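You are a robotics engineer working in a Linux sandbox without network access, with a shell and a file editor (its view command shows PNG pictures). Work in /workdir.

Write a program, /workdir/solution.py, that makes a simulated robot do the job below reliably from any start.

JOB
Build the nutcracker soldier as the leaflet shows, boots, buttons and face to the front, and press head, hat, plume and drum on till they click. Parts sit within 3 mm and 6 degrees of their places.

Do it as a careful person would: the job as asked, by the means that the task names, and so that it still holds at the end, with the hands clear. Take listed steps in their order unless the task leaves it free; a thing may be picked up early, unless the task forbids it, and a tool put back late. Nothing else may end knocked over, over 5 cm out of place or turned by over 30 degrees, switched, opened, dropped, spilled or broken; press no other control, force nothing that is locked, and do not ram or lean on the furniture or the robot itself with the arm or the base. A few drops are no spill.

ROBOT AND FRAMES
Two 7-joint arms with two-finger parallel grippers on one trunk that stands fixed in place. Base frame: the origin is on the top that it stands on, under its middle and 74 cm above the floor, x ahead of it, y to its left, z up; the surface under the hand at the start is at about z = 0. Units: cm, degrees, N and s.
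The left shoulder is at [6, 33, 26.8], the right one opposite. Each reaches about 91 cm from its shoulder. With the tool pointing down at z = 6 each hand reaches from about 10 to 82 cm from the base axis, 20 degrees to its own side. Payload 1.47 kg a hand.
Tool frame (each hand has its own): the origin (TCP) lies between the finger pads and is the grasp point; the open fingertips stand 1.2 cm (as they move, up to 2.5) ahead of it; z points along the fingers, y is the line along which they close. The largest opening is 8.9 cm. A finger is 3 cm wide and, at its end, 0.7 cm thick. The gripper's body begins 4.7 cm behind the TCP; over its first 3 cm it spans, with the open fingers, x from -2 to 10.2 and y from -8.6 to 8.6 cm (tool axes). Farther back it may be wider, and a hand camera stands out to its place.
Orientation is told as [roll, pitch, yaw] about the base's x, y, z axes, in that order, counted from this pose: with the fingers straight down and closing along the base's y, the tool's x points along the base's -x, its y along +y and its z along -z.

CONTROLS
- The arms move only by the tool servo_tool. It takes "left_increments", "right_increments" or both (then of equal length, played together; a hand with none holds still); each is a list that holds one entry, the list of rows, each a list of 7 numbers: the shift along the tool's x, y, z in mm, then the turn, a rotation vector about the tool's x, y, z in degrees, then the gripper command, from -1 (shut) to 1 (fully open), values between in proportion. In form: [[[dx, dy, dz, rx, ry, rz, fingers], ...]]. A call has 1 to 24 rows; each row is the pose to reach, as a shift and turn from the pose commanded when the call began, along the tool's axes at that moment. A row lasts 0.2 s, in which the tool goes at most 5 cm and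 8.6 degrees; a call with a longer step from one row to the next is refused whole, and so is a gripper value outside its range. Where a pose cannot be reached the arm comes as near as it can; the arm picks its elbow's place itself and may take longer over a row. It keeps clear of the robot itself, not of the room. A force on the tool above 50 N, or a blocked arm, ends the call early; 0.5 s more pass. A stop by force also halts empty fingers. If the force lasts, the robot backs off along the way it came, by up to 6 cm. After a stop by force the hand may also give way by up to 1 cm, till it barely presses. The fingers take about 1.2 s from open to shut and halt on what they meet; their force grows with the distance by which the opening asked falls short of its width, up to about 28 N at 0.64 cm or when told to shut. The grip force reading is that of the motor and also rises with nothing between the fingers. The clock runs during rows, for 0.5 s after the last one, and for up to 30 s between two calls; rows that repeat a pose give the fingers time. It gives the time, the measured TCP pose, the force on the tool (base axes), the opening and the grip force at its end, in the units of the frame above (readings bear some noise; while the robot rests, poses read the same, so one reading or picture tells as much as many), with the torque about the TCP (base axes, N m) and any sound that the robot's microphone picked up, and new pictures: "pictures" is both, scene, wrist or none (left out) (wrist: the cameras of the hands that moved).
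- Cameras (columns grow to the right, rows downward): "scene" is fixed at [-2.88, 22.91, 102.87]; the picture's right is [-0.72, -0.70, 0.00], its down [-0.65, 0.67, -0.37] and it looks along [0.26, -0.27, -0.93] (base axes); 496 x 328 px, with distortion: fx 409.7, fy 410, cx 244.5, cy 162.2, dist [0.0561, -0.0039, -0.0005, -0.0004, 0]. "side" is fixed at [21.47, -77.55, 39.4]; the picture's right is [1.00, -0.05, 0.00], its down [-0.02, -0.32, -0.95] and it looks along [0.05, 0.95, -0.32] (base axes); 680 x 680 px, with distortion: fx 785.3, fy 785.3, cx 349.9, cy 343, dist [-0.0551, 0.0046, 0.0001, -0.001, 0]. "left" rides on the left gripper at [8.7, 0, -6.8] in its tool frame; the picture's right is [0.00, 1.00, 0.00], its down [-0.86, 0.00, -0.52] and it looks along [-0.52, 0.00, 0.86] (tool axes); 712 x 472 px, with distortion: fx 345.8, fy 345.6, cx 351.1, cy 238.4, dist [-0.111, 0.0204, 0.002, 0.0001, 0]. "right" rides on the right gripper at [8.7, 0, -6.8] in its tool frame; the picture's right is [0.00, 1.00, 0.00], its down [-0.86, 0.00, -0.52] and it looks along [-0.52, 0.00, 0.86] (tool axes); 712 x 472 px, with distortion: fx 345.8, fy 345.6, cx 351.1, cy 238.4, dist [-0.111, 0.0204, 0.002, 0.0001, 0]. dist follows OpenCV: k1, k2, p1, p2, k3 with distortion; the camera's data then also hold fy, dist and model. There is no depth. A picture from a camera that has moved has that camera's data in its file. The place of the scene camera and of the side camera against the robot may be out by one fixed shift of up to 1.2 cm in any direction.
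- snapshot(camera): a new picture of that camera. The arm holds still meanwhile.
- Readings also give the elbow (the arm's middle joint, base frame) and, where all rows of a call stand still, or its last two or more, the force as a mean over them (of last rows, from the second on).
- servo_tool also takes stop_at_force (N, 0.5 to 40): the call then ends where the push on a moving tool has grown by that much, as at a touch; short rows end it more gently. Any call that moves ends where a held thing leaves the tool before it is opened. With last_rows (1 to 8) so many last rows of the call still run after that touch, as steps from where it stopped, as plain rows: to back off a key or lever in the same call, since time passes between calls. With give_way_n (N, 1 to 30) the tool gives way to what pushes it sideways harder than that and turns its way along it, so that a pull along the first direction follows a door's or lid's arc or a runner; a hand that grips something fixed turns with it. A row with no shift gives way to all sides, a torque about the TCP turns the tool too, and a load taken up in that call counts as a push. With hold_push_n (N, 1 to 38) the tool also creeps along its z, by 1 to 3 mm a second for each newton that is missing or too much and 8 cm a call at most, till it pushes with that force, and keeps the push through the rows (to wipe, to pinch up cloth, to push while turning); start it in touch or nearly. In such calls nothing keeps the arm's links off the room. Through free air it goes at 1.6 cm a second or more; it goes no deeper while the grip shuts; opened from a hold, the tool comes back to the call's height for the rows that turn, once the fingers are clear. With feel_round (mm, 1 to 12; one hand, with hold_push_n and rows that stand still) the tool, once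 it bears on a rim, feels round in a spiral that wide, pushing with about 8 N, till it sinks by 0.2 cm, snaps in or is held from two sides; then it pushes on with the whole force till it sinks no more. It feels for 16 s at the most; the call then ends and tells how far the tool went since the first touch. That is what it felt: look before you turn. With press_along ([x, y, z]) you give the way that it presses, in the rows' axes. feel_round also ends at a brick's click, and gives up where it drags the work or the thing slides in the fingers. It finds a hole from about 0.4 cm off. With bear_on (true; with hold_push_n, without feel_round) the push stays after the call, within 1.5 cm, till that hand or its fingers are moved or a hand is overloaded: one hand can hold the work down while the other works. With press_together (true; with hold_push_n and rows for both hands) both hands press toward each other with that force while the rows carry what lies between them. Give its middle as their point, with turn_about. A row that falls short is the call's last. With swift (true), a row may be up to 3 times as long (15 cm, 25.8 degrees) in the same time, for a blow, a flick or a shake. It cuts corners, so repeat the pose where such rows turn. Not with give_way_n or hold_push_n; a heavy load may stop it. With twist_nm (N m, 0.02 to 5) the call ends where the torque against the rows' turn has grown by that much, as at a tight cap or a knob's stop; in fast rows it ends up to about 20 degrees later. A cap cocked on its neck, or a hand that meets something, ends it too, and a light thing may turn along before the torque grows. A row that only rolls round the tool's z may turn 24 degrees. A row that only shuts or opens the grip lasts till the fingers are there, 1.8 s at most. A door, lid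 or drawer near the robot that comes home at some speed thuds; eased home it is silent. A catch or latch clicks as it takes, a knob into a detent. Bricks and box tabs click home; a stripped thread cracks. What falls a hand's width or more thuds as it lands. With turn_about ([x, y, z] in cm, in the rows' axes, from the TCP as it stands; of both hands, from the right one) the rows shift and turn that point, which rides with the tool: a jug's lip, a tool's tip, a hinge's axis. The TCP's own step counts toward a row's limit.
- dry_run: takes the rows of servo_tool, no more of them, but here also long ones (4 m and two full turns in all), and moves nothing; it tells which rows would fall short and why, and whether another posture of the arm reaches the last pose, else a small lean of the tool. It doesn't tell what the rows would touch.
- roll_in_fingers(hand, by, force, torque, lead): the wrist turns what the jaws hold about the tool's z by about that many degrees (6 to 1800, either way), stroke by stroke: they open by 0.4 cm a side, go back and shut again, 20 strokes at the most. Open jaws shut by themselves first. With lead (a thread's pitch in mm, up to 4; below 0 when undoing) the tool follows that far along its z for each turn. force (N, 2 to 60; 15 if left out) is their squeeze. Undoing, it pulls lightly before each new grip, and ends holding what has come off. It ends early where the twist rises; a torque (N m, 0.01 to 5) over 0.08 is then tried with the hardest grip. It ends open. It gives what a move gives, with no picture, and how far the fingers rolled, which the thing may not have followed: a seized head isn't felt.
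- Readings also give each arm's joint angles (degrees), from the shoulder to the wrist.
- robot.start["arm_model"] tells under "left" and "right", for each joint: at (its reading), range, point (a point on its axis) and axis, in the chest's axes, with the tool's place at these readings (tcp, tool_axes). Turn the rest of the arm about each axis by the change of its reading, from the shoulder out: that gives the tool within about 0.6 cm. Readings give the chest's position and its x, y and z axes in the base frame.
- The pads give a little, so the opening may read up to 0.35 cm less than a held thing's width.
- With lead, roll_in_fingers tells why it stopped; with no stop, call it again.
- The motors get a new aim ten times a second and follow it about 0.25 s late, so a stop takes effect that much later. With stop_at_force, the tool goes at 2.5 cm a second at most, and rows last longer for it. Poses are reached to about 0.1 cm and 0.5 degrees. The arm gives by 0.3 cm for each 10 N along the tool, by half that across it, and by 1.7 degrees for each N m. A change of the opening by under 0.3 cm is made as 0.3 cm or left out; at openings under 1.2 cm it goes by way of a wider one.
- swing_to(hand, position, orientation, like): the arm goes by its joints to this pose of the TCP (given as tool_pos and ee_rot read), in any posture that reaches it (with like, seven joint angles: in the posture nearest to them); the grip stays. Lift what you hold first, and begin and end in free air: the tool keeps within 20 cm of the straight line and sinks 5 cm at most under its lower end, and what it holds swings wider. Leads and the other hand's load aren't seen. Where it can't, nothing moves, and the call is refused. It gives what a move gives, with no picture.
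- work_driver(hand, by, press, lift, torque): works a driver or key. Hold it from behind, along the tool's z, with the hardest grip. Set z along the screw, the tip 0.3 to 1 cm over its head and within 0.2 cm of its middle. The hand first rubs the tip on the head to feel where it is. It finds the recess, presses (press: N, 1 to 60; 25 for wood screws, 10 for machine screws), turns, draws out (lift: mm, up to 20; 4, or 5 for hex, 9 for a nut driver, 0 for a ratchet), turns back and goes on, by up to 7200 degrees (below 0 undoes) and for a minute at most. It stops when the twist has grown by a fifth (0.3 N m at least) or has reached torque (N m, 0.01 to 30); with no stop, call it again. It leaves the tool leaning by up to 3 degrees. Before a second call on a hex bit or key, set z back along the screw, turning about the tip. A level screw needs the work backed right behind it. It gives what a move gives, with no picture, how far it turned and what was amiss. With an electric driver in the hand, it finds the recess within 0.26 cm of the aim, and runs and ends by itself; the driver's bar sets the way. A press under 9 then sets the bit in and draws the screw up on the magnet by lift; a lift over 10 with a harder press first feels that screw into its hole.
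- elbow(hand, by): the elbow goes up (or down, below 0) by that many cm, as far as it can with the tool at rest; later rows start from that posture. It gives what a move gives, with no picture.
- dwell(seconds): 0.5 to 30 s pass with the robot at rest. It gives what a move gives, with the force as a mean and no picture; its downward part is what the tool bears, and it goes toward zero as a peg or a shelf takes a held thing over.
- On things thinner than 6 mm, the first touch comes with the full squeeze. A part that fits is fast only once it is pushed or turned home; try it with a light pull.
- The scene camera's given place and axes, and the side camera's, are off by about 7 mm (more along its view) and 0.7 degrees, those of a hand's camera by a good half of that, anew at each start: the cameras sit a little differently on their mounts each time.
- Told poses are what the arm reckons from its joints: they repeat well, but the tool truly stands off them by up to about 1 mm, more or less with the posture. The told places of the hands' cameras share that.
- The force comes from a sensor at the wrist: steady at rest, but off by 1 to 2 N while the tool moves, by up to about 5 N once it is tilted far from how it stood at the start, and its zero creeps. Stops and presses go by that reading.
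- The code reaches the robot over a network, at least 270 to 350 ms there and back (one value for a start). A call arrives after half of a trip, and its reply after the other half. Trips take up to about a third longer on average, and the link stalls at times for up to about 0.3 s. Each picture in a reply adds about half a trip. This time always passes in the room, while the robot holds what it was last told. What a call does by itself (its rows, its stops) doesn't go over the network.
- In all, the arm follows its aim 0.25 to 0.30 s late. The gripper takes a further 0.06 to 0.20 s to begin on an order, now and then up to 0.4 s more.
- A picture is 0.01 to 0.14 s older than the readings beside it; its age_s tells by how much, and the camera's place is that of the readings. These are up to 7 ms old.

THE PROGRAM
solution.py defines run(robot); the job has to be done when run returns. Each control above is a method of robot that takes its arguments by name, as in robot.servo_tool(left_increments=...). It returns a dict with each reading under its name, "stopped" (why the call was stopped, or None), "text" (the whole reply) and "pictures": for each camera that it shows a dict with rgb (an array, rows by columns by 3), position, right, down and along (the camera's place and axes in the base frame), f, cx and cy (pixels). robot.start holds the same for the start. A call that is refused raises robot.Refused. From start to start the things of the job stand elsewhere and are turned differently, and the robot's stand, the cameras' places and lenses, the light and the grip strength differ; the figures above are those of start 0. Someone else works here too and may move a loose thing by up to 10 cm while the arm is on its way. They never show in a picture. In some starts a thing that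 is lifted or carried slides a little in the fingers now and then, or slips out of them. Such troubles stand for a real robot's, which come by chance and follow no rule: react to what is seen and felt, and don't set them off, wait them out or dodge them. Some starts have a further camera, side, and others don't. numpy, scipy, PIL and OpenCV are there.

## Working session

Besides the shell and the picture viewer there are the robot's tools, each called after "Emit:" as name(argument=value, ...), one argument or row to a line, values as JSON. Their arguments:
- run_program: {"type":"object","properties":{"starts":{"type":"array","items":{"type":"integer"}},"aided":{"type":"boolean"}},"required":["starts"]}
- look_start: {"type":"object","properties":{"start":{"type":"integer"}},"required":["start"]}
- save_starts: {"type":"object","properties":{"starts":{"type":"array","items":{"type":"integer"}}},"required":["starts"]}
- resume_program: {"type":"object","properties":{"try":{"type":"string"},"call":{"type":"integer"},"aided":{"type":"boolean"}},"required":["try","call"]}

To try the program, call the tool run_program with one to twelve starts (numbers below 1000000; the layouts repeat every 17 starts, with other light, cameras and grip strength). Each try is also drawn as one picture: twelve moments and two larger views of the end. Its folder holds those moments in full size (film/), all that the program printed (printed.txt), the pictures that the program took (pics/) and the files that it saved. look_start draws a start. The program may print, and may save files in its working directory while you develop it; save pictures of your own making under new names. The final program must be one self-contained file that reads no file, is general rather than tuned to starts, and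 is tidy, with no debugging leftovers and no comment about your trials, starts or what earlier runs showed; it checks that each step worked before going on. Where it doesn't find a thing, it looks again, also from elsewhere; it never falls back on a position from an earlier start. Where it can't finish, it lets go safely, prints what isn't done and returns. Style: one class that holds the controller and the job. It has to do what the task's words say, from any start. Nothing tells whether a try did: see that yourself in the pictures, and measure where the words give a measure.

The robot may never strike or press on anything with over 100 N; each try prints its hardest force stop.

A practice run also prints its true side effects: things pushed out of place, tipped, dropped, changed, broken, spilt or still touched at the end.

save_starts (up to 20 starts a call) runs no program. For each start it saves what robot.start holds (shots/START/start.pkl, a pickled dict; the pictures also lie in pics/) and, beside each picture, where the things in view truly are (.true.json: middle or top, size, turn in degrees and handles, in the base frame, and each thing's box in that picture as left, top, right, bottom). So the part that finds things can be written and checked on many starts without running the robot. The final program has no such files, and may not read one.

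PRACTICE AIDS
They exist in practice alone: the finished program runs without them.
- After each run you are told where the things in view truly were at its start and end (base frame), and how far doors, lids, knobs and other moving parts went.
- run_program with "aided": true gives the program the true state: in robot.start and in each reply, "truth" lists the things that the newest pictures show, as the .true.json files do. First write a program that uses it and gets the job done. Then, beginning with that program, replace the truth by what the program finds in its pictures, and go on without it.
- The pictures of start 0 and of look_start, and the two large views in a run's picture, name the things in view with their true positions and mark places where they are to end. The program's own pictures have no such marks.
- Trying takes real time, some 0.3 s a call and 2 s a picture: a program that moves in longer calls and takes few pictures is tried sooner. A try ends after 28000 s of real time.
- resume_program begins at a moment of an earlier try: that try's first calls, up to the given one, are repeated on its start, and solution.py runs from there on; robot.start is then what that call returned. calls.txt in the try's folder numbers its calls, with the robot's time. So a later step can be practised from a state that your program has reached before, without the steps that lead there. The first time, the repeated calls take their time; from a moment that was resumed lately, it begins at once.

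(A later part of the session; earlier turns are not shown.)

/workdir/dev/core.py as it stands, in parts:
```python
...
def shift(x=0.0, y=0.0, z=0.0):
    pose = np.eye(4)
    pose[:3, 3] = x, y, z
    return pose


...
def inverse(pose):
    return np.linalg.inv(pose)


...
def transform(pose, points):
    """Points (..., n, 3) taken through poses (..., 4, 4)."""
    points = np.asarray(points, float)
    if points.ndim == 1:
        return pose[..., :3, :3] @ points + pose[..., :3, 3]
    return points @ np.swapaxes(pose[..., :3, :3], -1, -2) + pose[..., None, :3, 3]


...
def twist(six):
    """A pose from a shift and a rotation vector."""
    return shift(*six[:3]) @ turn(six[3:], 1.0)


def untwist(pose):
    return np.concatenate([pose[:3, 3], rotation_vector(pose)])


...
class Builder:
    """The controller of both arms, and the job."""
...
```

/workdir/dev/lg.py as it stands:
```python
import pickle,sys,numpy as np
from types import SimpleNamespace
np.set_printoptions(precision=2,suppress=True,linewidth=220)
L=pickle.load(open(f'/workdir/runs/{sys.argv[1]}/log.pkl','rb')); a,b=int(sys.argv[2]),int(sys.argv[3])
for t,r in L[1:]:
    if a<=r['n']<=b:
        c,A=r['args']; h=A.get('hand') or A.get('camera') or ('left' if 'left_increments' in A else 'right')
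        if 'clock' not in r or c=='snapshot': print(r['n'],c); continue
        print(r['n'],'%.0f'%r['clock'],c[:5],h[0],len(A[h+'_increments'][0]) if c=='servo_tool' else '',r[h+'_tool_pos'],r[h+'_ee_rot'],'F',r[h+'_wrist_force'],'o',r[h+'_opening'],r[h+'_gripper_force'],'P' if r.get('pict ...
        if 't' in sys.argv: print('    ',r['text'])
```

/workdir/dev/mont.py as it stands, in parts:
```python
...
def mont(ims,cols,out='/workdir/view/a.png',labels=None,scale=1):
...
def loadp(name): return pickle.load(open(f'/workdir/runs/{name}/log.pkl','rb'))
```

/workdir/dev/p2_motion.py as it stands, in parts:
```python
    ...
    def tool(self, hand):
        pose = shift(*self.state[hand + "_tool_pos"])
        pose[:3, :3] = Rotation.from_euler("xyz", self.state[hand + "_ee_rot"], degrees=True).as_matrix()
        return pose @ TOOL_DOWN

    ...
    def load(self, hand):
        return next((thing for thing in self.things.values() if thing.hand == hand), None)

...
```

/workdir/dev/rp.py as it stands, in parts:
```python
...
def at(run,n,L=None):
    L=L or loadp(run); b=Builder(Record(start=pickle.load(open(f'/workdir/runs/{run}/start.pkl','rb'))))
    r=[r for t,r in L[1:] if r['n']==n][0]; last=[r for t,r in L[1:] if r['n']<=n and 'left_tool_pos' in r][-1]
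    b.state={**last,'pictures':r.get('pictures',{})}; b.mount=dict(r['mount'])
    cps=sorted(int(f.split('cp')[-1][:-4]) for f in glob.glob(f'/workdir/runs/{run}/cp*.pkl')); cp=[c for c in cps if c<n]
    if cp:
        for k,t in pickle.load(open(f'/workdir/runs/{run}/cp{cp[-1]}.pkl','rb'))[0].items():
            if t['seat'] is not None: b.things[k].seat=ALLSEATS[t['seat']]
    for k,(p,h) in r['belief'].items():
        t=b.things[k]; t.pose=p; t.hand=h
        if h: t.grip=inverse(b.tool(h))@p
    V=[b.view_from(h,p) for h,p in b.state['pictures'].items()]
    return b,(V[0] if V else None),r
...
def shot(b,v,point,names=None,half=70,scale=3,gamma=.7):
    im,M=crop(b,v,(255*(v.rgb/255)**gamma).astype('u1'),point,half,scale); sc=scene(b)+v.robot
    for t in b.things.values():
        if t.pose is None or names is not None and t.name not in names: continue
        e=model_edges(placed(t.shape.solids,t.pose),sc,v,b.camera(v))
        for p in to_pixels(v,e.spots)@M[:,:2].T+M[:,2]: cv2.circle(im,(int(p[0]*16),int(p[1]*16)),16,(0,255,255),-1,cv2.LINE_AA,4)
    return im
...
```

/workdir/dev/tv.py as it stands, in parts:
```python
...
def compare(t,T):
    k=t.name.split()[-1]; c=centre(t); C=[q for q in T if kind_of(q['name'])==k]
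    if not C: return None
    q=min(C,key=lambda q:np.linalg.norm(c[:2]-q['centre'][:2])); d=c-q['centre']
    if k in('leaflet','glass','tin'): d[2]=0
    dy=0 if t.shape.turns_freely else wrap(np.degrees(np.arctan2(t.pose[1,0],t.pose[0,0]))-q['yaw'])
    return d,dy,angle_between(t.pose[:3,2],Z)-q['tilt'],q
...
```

View /workdir/view/a.png

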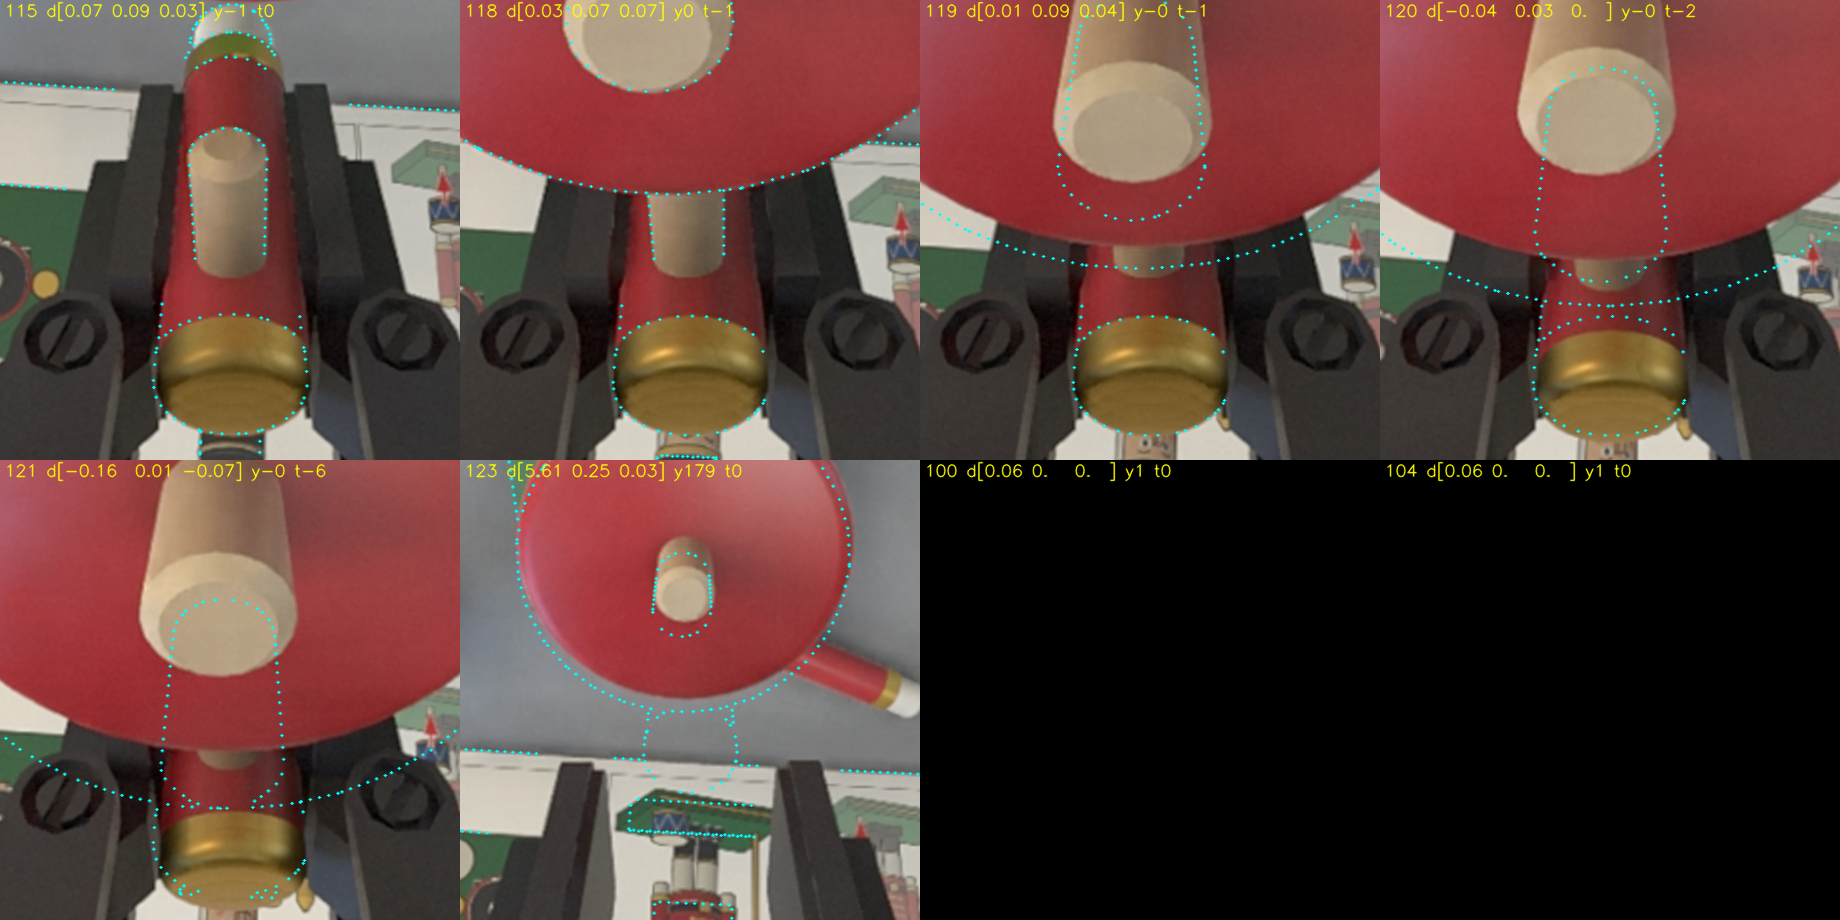

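```bash
cd /workdir/dev; export OMP_NUM_THREADS=1 OPENBLAS_NUM_THREADS=1; cat > tt.py <<'EOF'
from rp import *
run=sys.argv[1]; L=loadp(run); names=sys.argv[2].replace('_',' ').split(','); a,z=int(sys.argv[3]),int(sys.argv[4])
for _,r in L[1:]:
    if a<=r['n']<=z and r.get('pictures') and 'truth' in r:
        o=str(r['n'])
        for k in names:
            t=Record(name=k,pose=r['belief'][k][0],shape=SHAPES[k.split()[-1]]); q=compare(t,r['truth'])
            if q: o+=' | %s%s d%s y%.0f (t%.0f)'%(k[-5:],'*' if r['belief'][k][1] else '',np.round(q[0],2),q[1],q[3]['tilt'])
        print(o)
EOF
python tt.py 009_start12 plinth,coat,other_arm 117 124; echo; python tt.py 009_start5 coat,one_leg,other_leg 76 92; python tt.py 009_start5 other_leg 51 75;  python tt.py 009_start12 coat 56 82
cat > te.py <<'EOF'
from rp import *
for run in sys.argv[1:]:
  L=loadp(run); b=Builder(Record(start=L[0][1])); cmd={h:None for h in HANDS}; E=[]
  for _,r in L[1:]:
    c,A=r['args']
    if c=='snapshot': continue
    b.state=r; h=A.get('hand') or ('left' if 'left_increments' in A else 'right')
    if c=='swing_to': P=shift(*A['position']); P[:3,:3]=Rotation.from_euler('xyz',A['orientation'],degrees=True).as_matrix(); cmd[h]=P@TOOL_DOWN; continue
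    row=np.array(A[h+'_increments'][0][-1])
    if cmd[h] is None or r['stopped'] or 'hold_push_n' in A: cmd[h]=None; continue
    cmd[h]=cmd[h]@twist(np.r_[row[:3]/10,row[3:6]]); e=untwist(inverse(cmd[h])@b.tool(h)); E.append((r['n'],h[0],np.linalg.norm(row[:3])/10,e))
  for n,h,d,e in E:
    if 92<=n<=121: print(n,h,'%.2f'%d,e)
EOF
python te.py 009_start12
```

```text
117 | linth d[ 0.07  0.02 -0.05] y-0 (t0) | coat d[ 0.06  0.13 -0.04] y-1 (t0) | r arm* d[ 0.03  0.11 -0.03] y0 (t0)
118 | linth d[ 0.09  0.03 -0.05] y0 (t0) | coat d[ 0.07  0.14 -0.04] y-1 (t0) | r arm* d[0.03 0.07 0.07] y0 (t1)
119 | linth d[ 0.08  0.02 -0.04] y0 (t0) | coat d[ 0.37  0.03 -0.03] y-0 (t0) | r arm* d[0.01 0.09 0.04] y-0 (t1)
120 | linth d[ 0.08  0.02 -0.04] y0 (t0) | coat d[ 0.87  0.13 -0.13] y1 (t3) | r arm* d[-0.04  0.03  0.  ] y-0 (t2)
121 | linth d[ 0.28  0.02 -0.04] y0 (t0) | coat d[ 1.27  0.13 -0.13] y1 (t4) | r arm* d[-0.16  0.01 -0.07] y-0 (t6)
123 | linth d[ 0.28  0.02 -0.04] y0 (t0) | coat d[ 0.27  0.03 -0.03] y1 (t0) | r arm d[5.61 0.25 0.03] y179 (t0)

76 | coat d[-0.01 -0.04 -0.05] y51 (t0) | e leg d[-0.03  0.   -0.01] y-1 (t0) | r leg d[ 0.05 -0.04 -0.01] y5 (t0)
77 | coat d[-0.01 -0.04 -0.05] y51 (t0) | e leg d[-0.03  0.   -0.01] y-1 (t0) | r leg d[ 0.05 -0.04 -0.01] y5 (t0)
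78 | coat d[-0.01 -0.04 -0.05] y51 (t0) | e leg d[-0.03  0.   -0.01] y-1 (t0) | r leg d[ 0.05 -0.04 -0.01] y5 (t0)
81 | coat d[-0.01 -0.04 -0.05] y51 (t0) | e leg d[-0.03  0.   -0.01] y-1 (t0) | r leg d[ 0.05 -0.04 -0.01] y5 (t0)
82 | coat d[-0.05 -0.05 -0.05] y48 (t0) | e leg d[-0.03  0.   -0.01] y-1 (t0) | r leg d[ 0.05 -0.04 -0.01] y5 (t0)
86 | coat* d[ 0.01 -0.06 -0.03] y48 (t0) | e leg d[-0.03  0.   -0.01] y-1 (t0) | r leg d[ 0.05 -0.04 -0.01] y5 (t0)
87 | coat* d[-0.03 -0.02 -0.01] y47 (t0) | e leg d[-0.11 -0.02 -0.01] y-1 (t0) | r leg d[-0.03 -0.06 -0.01] y5 (t0)
88 | coat* d[ 0.04 -0.   -0.02] y46 (t0) | e leg d[-0.12 -0.   -0.01] y-1 (t0) | r leg d[-0.04 -0.04 -0.01] y5 (t0)
89 | coat* d[0.03 0.01 0.02] y44 (t0) | e leg d[-0.11  0.   -0.01] y-1 (t0) | r leg d[-0.03 -0.04 -0.01] y5 (t0)
90 | coat* d[-0.03  0.   -0.04] y43 (t0) | e leg d[-0.06  0.   -0.01] y-2 (t0) | r leg d[ 0.02 -0.03 -0.01] y5 (t0)
92 | coat d[ 0.01  0.05 -1.36] y43 (t0) | e leg d[-0.06  0.   -0.01] y-2 (t0) | r leg d[ 0.02 -0.03 -0.01] y5 (t0)
51 | r leg d[-0.19 -0.13  0.  ] y-30 (t0)
52 | r leg d[-0.19 -0.13  0.  ] y-30 (t0)
53 | r leg d[-0.19 -0.13  0.  ] y-30 (t0)
54 | r leg d[-0.19 -0.13  0.  ] y-30 (t0)
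56 | r leg d[-0.19 -0.13  0.  ] y-30 (t0)
58 | r leg d[-0.04  0.03  0.  ] y-2 (t0)
60 | r leg d[0.01 0.32 0.  ] y33 (t0)
62 | r leg d[0.03 0.22 0.  ] y21 (t0)
64 | r leg d[-0.    0.11  0.01] y8 (t0)
65 | r leg d[-0.01  0.1   0.01] y8 (t0)
69 | r leg* d[-0.01 -0.11  0.05] y8 (t0)
70 | r leg* d[ 0.1  -0.05 -0.02] y7 (t0)
71 | r leg* d[ 0.01 -0.09 -0.02] y5 (t0)
72 | r leg* d[ 0.03 -0.13 -0.03] y5 (t1)
73 | r leg* d[ 0.07 -0.04 -0.  ] y5 (t0)
75 | r leg d[ 0.05 -0.04 -0.01] y5 (t0)
56 | coat d[ 0.08  0.02 -0.05] y-1 (t0)
57 | coat d[ 0.08  0.02 -0.05] y-1 (t0)
61 | coat d[-3.72 -4.78 -0.05] y-9 (t0)
62 | coat d[-3.72 -4.78 -0.05] y-9 (t0)
63 | coat d[-3.72 -4.78 -0.05] y-9 (t0)
64 | coat d[-3.72 -4.78 -0.05] y-9 (t0)
68 | coat d[ 0.   -0.06 -0.05] y-9 (t0)
70 | coat d[ 0.02 -0.06 -0.04] y-0 (t0)
71 | coat d[ 0.02 -0.04 -0.04] y-0 (t0)
75 | coat* d[ 0.05  0.07 -0.01] y-1 (t0)
76 | coat* d[-0.02  0.06  0.04] y-0 (t0)
77 | coat* d[-0.04  0.07  0.07] y-0 (t1)
78 | coat* d[0.03 0.06 0.02] y-0 (t0)
79 | coat* d[-0.    0.05 -0.02] y-0 (t0)
81 | coat d[ 0.06  0.07 -0.06] y-0 (t0)
82 | coat d[ 0.06  0.07 -0.06] y-0 (t0)
92 r 22.17 [ 0.03  0.03 -0.   -0.    0.1   0.19]
93 r 5.09 [-0.01  0.01  0.04 -0.21 -0.    0.09]
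94 r 2.96 [-0.04  0.08  0.02 -0.01  0.2  -0.01]
95 r 0.00 [ 0.    0.05  0.06 -0.01  0.2  -0.01]
96 r 4.00 [-0.02 -0.   -0.01  0.09  0.2  -0.01]
97 r 35.03 [-0.06 -0.03  0.03 -0.19 -0.29  0.1 ]
98 r 1.75 [ 0.    0.03  0.02 -0.13  0.16  0.09]
99 r 0.09 [ 0.03 -0.04 -0.06  0.17  0.05 -0.09]
100 r 0.07 [ 0.01  0.01 -0.01 -0.09 -0.12 -0.24]
101 r 0.09 [ 0.04  0.   -0.02  0.14 -0.    0.  ]
102 r 0.85 [ 0.05 -0.04  0.02 -0.13 -0.08  0.25]
103 r 0.64 [ 0.03 -0.04 -0.04  0.01  0.04 -0.11]
104 r 0.63 [ 0.01  0.03 -0.04  0.14  0.06  0.04]
105 r 0.00 [-0.    0.03 -0.03  0.14  0.06  0.04]
106 r 6.00 [ 0.   -0.01  0.05  0.14  0.06  0.04]
107 r 0.00 [ 0.01 -0.01  0.04  0.14  0.06  0.04]
108 r 13.26 [ 0.01 -0.02 -0.01  0.24  0.16  0.04]
110 r 18.97 [ 0.02 -0.04  0.02  0.2   0.11  0.11]
111 r 5.80 [-0.03  0.04  0.07 -0.    0.21 -0.18]
112 r 2.95 [ 0.03 -0.06  0.01  0.09 -0.09  0.02]
113 r 0.00 [ 0.03 -0.06 -0.01  0.09 -0.09  0.02]
114 r 4.00 [-0.01  0.05 -0.    0.09 -0.09  0.02]
115 r 13.64 [ 0.   -0.06 -0.01  0.25  0.11 -0.03]
116 r 1.70 [ 0.01 -0.02 -0.    0.04  0.18 -0.25]
117 r 0.09 [-0.03 -0.01  0.04 -0.13  0.17  0.19]
118 r 0.07 [-0.04  0.03 -0.02 -0.09 -0.04  0.22]
119 r 0.90 [-0.03  0.03 -0.03 -0.01 -0.05  0.05]
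120 r 0.63 [-0.01 -0.   -0.1   0.07  0.04 -0.12]
121 r 0.59 [ 0.02 -0.03 -0.1   0.15  0.14 -0.29]
```

```bash
cd /workdir/dev; export OMP_NUM_THREADS=1 OPENBLAS_NUM_THREADS=1; cat > t17.py <<'EOF'
from rp import *
ims=[];lab=[]
for run,name,ns,H in (('009_start5','other leg',(52,53,54,56,58,62,69,75),60),('009_start5','coat',(76,77,78,81,82,86,89),95)):
  L=loadp(run)
  for n in ns:
    b,v,r=at(run,n,L)
    if v is None: continue
    t=b.things[name]; im=shot(b,v,transform(t.pose,(0,0,3.5)),[name] if n in(56,69,81,86) else [],H,3); ims.append(cv2.resize(im,(360,360))); lab.append(n)
mont(ims,5,labels=lab)
EOF
python t17.py
```

```text
(no output)
```

View /workdir/view/a.png

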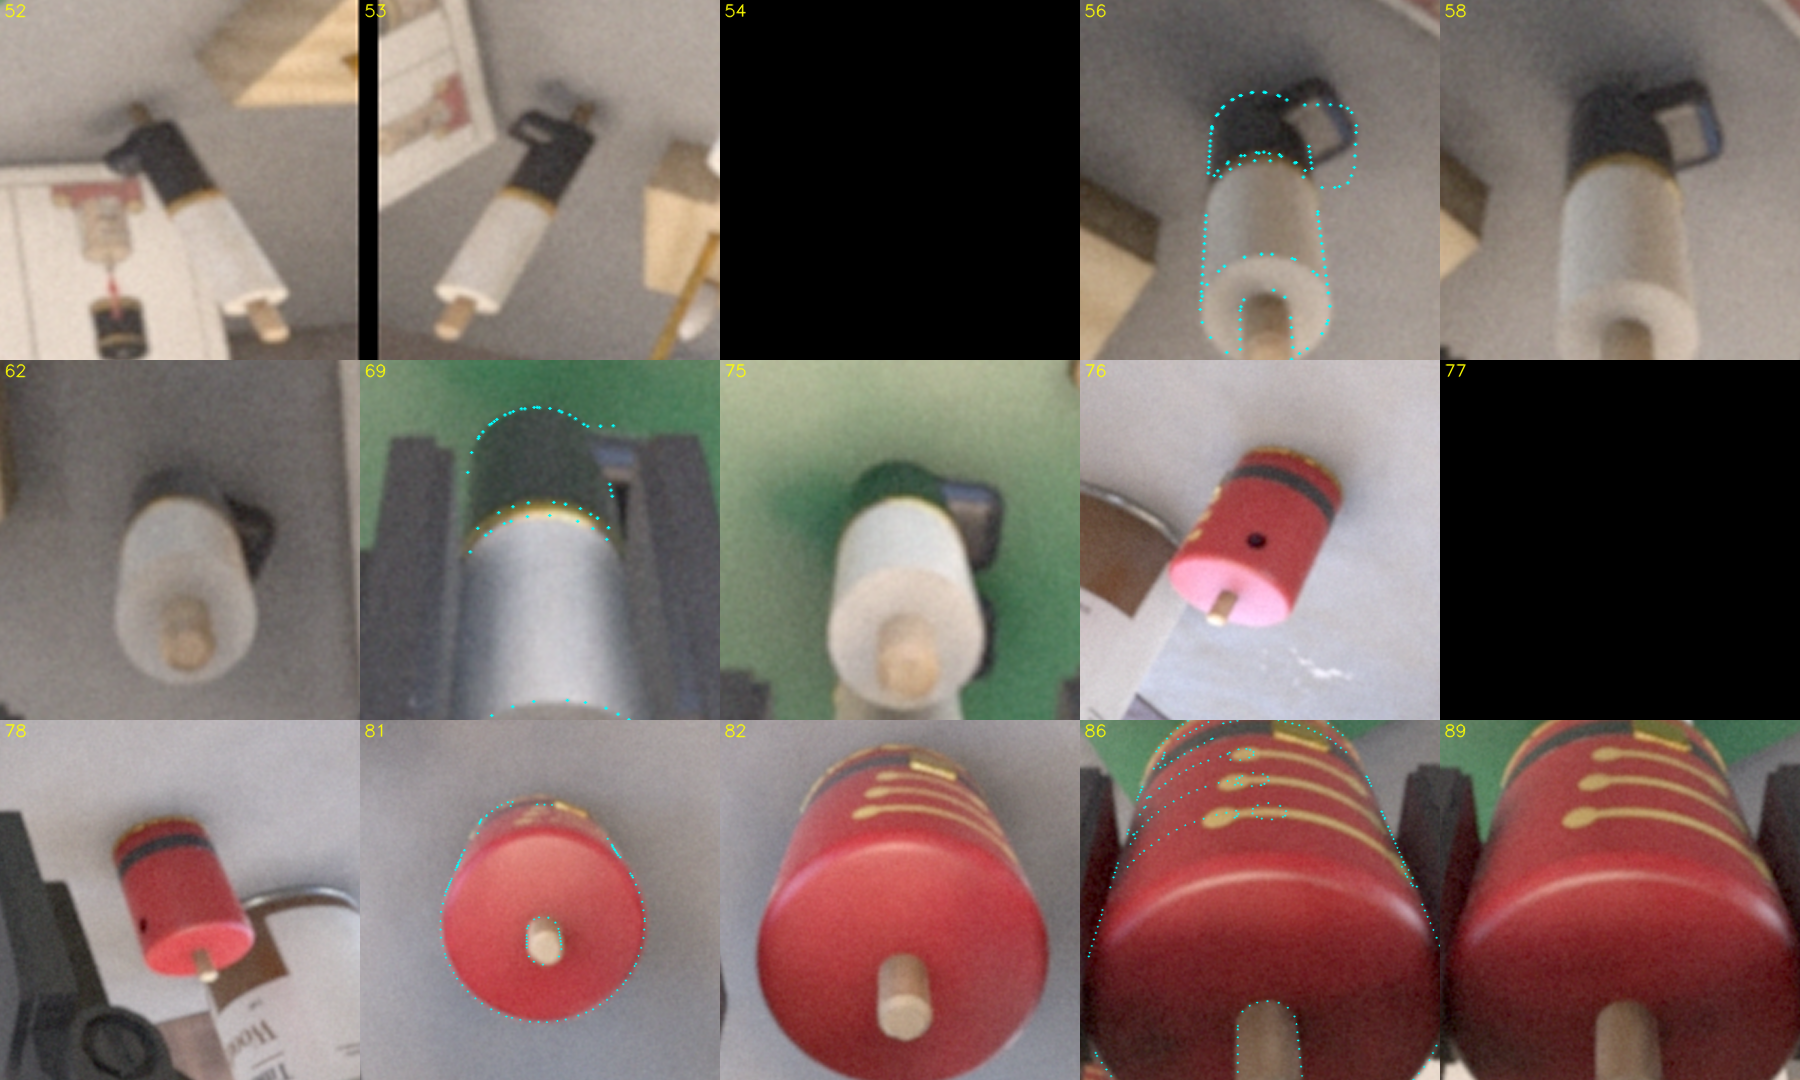

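```bash
cd /workdir/dev; export OMP_NUM_THREADS=1 OPENBLAS_NUM_THREADS=1; python tt.py 009_start12 plinth,coat,head 130 139;  python tt.py 009_start12 head,hat 147 155; python tt.py 009_start12 hat,plume 165 175; python tt.py 009_start12 plinth,drum 196 204; python lg.py 009_start12 134 137;  python lg.py 009_start12 150 153; python lg.py 009_start12 136 136 t | grep -v -E '^(left|chest)'; grep -E 'staff|drum' ../runs/009_start5/notes.txt | cut -c1-100; grep -h heard ../runs/009_start5/notes.txt; python - <<'EOF'
import pickle,glob
for run in ('009_start12','009_start5'):
  L=pickle.load(open(f'/workdir/runs/{run}/log.pkl','rb'))
  print([(r['n'],r['text'].split('heard')[1].split('\n')[0]) for t,r in L[1:] if 'heard' in r['text']], [k for k in L[20][1] if 'left' not in k and 'right' not in k],[r.get('heard') for t,r in L[1:] if 'heard' in r][:2])
  for f in sorted(glob.glob(f'/workdir/runs/{run}/cp*.pkl'),key=lambda f:int(f.split('cp')[1][:-4])):
    l=[k for k,t in pickle.load(open(f,'rb'))[0].items() if t['lost']]
    if l: print(f.split('/')[-1],l,end='; ')
  print()
EOF
```

```text
130 | linth d[ 0.28  0.02 -0.04] y0 (t0) | coat d[ 0.27  0.03 -0.03] y1 (t0) | head* d[0.   0.07 0.05] y-1 (t0)
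131 | linth d[ 0.02  0.09 -0.04] y0 (t0) | coat d[ 0.    0.1  -0.03] y0 (t0) | head* d[-0.03  0.07  0.1 ] y0 (t0)
132 | linth d[ 0.03  0.06 -0.04] y0 (t0) | coat d[ 0.01  0.08 -0.03] y0 (t0) | head* d[0.   0.15 0.02] y0 (t0)
133 | linth d[ 0.03  0.06 -0.04] y0 (t0) | coat d[ 0.01 -0.02 -0.03] y0 (t0) | head* d[-0.02  0.1   0.06] y-0 (t1)
134 | linth d[ 0.03  0.06 -0.04] y0 (t0) | coat d[ 0.01 -0.02 -0.03] y0 (t0) | head* d[-0.09  0.09  0.03] y-0 (t0)
135 | linth d[ 0.03  0.06 -0.04] y0 (t0) | coat d[-0.09 -0.12 -0.03] y0 (t1) | head* d[-0.07  0.1   0.01] y-0 (t0)
136 | linth d[0.03 0.06 0.06] y0 (t0) | coat d[-0.09 -0.22 -0.03] y0 (t1) | head* d[-0.07  0.08 -0.03] y-0 (t1)
137 | linth d[0.03 0.06 0.06] y0 (t0) | coat d[-0.09 -0.22 -0.03] y2 (t1) | head* d[ 0.02  0.09 -0.5 ] y3 (t1)
139 | linth d[ 0.03  0.06 -0.04] y0 (t0) | coat d[ 0.01  0.08 -0.03] y2 (t0) | head d[ 0.01  0.14 -0.03] y2 (t0)
147 | head d[ 0.08  0.12 -0.03] y2 (t0) | hat* d[ 0.09 -0.03  0.01] y0 (t0)
148 | head d[ 0.07  0.11 -0.03] y2 (t0) | hat* d[0.1  0.03 0.01] y0 (t0)
149 | head d[ 0.07  0.11 -0.03] y2 (t0) | hat* d[0.1  0.05 0.07] y0 (t0)
150 | head d[ 0.07  0.01 -0.03] y2 (t0) | hat* d[0.05 0.08 0.06] y0 (t1)
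151 | head d[0.07 0.01 0.07] y2 (t0) | hat* d[0.09 0.02 0.03] y0 (t0)
152 | head d[-0.03 -0.09  0.07] y1 (t1) | hat* d[ 0.04  0.05 -0.1 ] y0 (t1)
153 | head d[-0.03 -0.09  0.07] y-1 (t1) | hat* d[ 0.04  0.12 -1.47] y0 (t1)
155 | head d[-0.03  0.11 -0.03] y-1 (t0) | hat d[-0.04  0.05  0.02] y0 (t0)
165 | hat d[-0.04  0.05  0.02] y0 (t0) | plume* d[ 0.02 -0.05 -0.02] y0 (t1)
166 | hat d[ 0.01 -0.02  0.02] y0 (t0) | plume* d[ 0.   -0.1   0.01] y0 (t1)
167 | hat d[-0.02 -0.02  0.02] y0 (t0) | plume* d[ 0.01 -0.01  0.  ] y0 (t0)
168 | hat d[-0.02 -0.    0.03] y0 (t0) | plume* d[ 0.04 -0.03  0.02] y0 (t1)
169 | hat d[-0.   -0.03  0.03] y0 (t0) | plume* d[ 0.02 -0.01  0.01] y0 (t0)
170 | hat d[-0.   -0.03  0.03] y0 (t0) | plume* d[ 0.01 -0.05  0.08] y0 (t0)
171 | hat d[-0.1   0.07  0.03] y0 (t1) | plume* d[ 0.03 -0.08  0.01] y0 (t0)
172 | hat d[-0.2   0.17  0.03] y0 (t1) | plume* d[-0.03 -0.08 -0.21] y0 (t1)
173 | hat d[-0.3   0.17  0.03] y0 (t1) | plume* d[ 0.03 -0.03 -0.22] y0 (t1)
175 | hat d[ 0.1  -0.03  0.03] y0 (t0) | plume d[ 0.09 -0.03 -0.05] y0 (t0)
196 | linth d[ 0.04  0.02 -0.04] y-0 (t0) | drum* d[0.06 0.05 0.04] y0 (t1)
197 | linth d[ 0.06  0.02 -0.05] y0 (t0) | drum* d[ 0.02 -0.04  0.02] y0 (t0)
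198 | linth d[-0.04  0.02 -0.05] y0 (t0) | drum* d[-0.    0.02  0.05] y0 (t1)
199 | linth d[-0.04  0.02 -0.05] y0 (t0) | drum* d[-0.   -0.04  0.06] y0 (t0)
200 | linth d[-0.04  0.12 -0.05] y0 (t0) | drum* d[ 0.04 -0.03  0.01] y0 (t0)
201 | linth d[-0.14  0.12 -0.05] y0 (t0) | drum* d[-0.01  0.02  0.01] y0 (t0)
202 | linth d[-0.24  0.22  0.05] y0 (t0) | drum* d[ 0.06 -0.05  0.03] y0 (t0)
204 | linth d[-0.14  0.22 -0.05] y0 (t0) | drum d[-0.14  0.18 -0.01] y0 (t0)
134 394 servo r 6 [38.14, 0.08, 19.48] [0.2, -30.4, 31.6] F [-0.5, -0.2, 1.1] o 4.16 28.4 P stopped in row 5 (right hand): the force on the tool changed by as much as was asked; the commanded pose now lies on the row's line, as far along as the tool got 
135 396 servo r 6 [38.17, 0.19, 19.46] [0.5, -30.3, 31.4] F [-0.6, -0.8, 9.9] o 4.16 28.1 P  
136 399 servo r 6 [38.26, 0.37, 19.03] [0.4, -30.6, 31.5] F [-0.9, -1.7, 17.3] o 4.16 27.9 P  
137 401 servo r 6 [38.34, 0.47, 18.56] [0.3, -31.1, 31.9] F [-0.4, -1.8, 22.8] o 4.12 27.8 P  
150 437 servo r 5 [37.59, 0.55, 22.62] [0.4, -0.5, -74.0] F [0.1, -0.5, 3.3] o 4.56 26.6 P  
151 439 servo r 6 [37.63, 0.59, 22.49] [0.4, -0.5, -74.0] F [-1.1, -0.9, 9.7] o 4.56 27.2 P  
152 441 servo r 6 [37.66, 0.72, 22.36] [0.8, -0.5, -74.0] F [-1.6, -1.3, 18.2] o 4.56 26.7 P  
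153 444 servo r 6 [37.67, 0.78, 20.99] [0.7, -0.4, -74.0] F [-1.4, -1.0, 16.7] o 4.49 25.4 P  
136 399 servo r 6 [38.26, 0.37, 19.03] [0.4, -30.6, 31.5] F [-0.9, -1.7, 17.3] o 4.16 27.9 P  
     clock: 398.8
right_tool_pos: [38.26, 0.37, 19.03]
right_ee_rot: [0.4, -30.6, 31.5]
right_wrist_force: [-0.9, -1.7, 17.3]
right_mean force: [-0.92, -1.53, 14.07]
right_moment: [-0.14, 0.11, 0.02]
right_opening: 4.16
right_gripper_force: 27.9
right_joint angles: [39.9, -12.7, 6.0, 149.1, -22.5, 14.8, -145.2]
right_elbow: [4.59, -33.4, 56.49]
right joints allow a turn about the tool's z of: [360.0, -40.0]
heard: snap
192 550 staff ---
192 550 staff plan right plinth 1.1 [ -0.61  -1.05  11.07 -76.37 132.27  20.46]
196 560 staff inspect 0.08320340887916287 3.323396247184744 []
201 571 staff grip True base True
201 571 staff miss [-0.99 -0.63  4.11  0.54 -0.26 -0.19]
202 573 staff grip True base True
202 573 staff miss [-0.06 -0.02  1.72 -0.14  0.04  1.82]
203 576 staff in [-0.02 -0.01  0.86  0.04 -0.06 -0.28] [-1.  -1.   0.4] None
204 578 staff in [ 0.03  0.04  0.43  0.04 -0.06  0.22] [-1.  -0.9  0.5] None
205 580 staff in [ 0.01  0.05 -0.07  0.04 -0.06 -0.38] [-1.3 -1.3  2.7] None
207 584 drum ---
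207 584 drum plan right plinth 1.7 [  0.26   0.15   3.54 161.14  43.18 -43.18]
210 596 drum inspect 0.03466895864193991 5.01764014030408 []
215 609 drum grip True base True
215 609 drum miss [ 1.24  0.46  4.11 -0.08  0.57  0.09]
216 611 drum grip True base True
216 611 drum miss [-0.11  0.03  1.68 -0.17 -0.25 -0.55]
217 613 drum grip True base True
217 613 drum miss [ 0.07  0.01  1.79  0.15  0.14 -0.19]
218 615 drum grip True base True
218 615 drum miss [-0.01 -0.08  1.66 -0.15 -0.29 -0.19]
220 619 drum in [-0.01 -0.04  0.96 -0.26  0.23  0.02] [-0.6  1.   2.2] None
221 621 drum in [-0.03 -0.    0.38  0.07 -0.16 -0.03] [-1.2  0.4  2.2] None
222 623 drum STOP stopped in row 5 (right hand): the force on the tool changed by as much as was ask
222 623 drum in [-0.02 -0.03  0.09 -0.03  0.02 -0.03] [-0.4  0.6  1.2] stopped in row 5 (right hand)
223 626 drum press [-0.15  0.04  0.07 -0.01  0.15  0.02] clock: 625.5
224 628 drum press [-0.19  0.08  0.06  0.01  0.28  0.07] clock: 627.8
225 630 drum press [-0.26  0.15 -0.39  0.06  0.54  0.17] clock: 630.1
[(136, ': snap'), (151, ': snap'), (171, ': snap'), (200, ': snap')] ['stopped', 'text', 'clock', 'chest position', 'chest axes', 'truth', 'pictures', 'n', 'args', 'belief', 'mount'] ['snap', 'snap']
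cp49.pkl ['head']; cp61.pkl ['coat']; cp81.pkl ['head']; 
[(222, ': snap')] ['stopped', 'text', 'clock', 'chest position', 'chest axes', 'truth', 'pictures', 'n', 'args', 'belief', 'mount'] ['snap']
cp19.pkl ['one leg']; cp28.pkl ['one leg']; cp51.pkl ['head']; cp75.pkl ['head']; cp111.pkl ['head']; 
```

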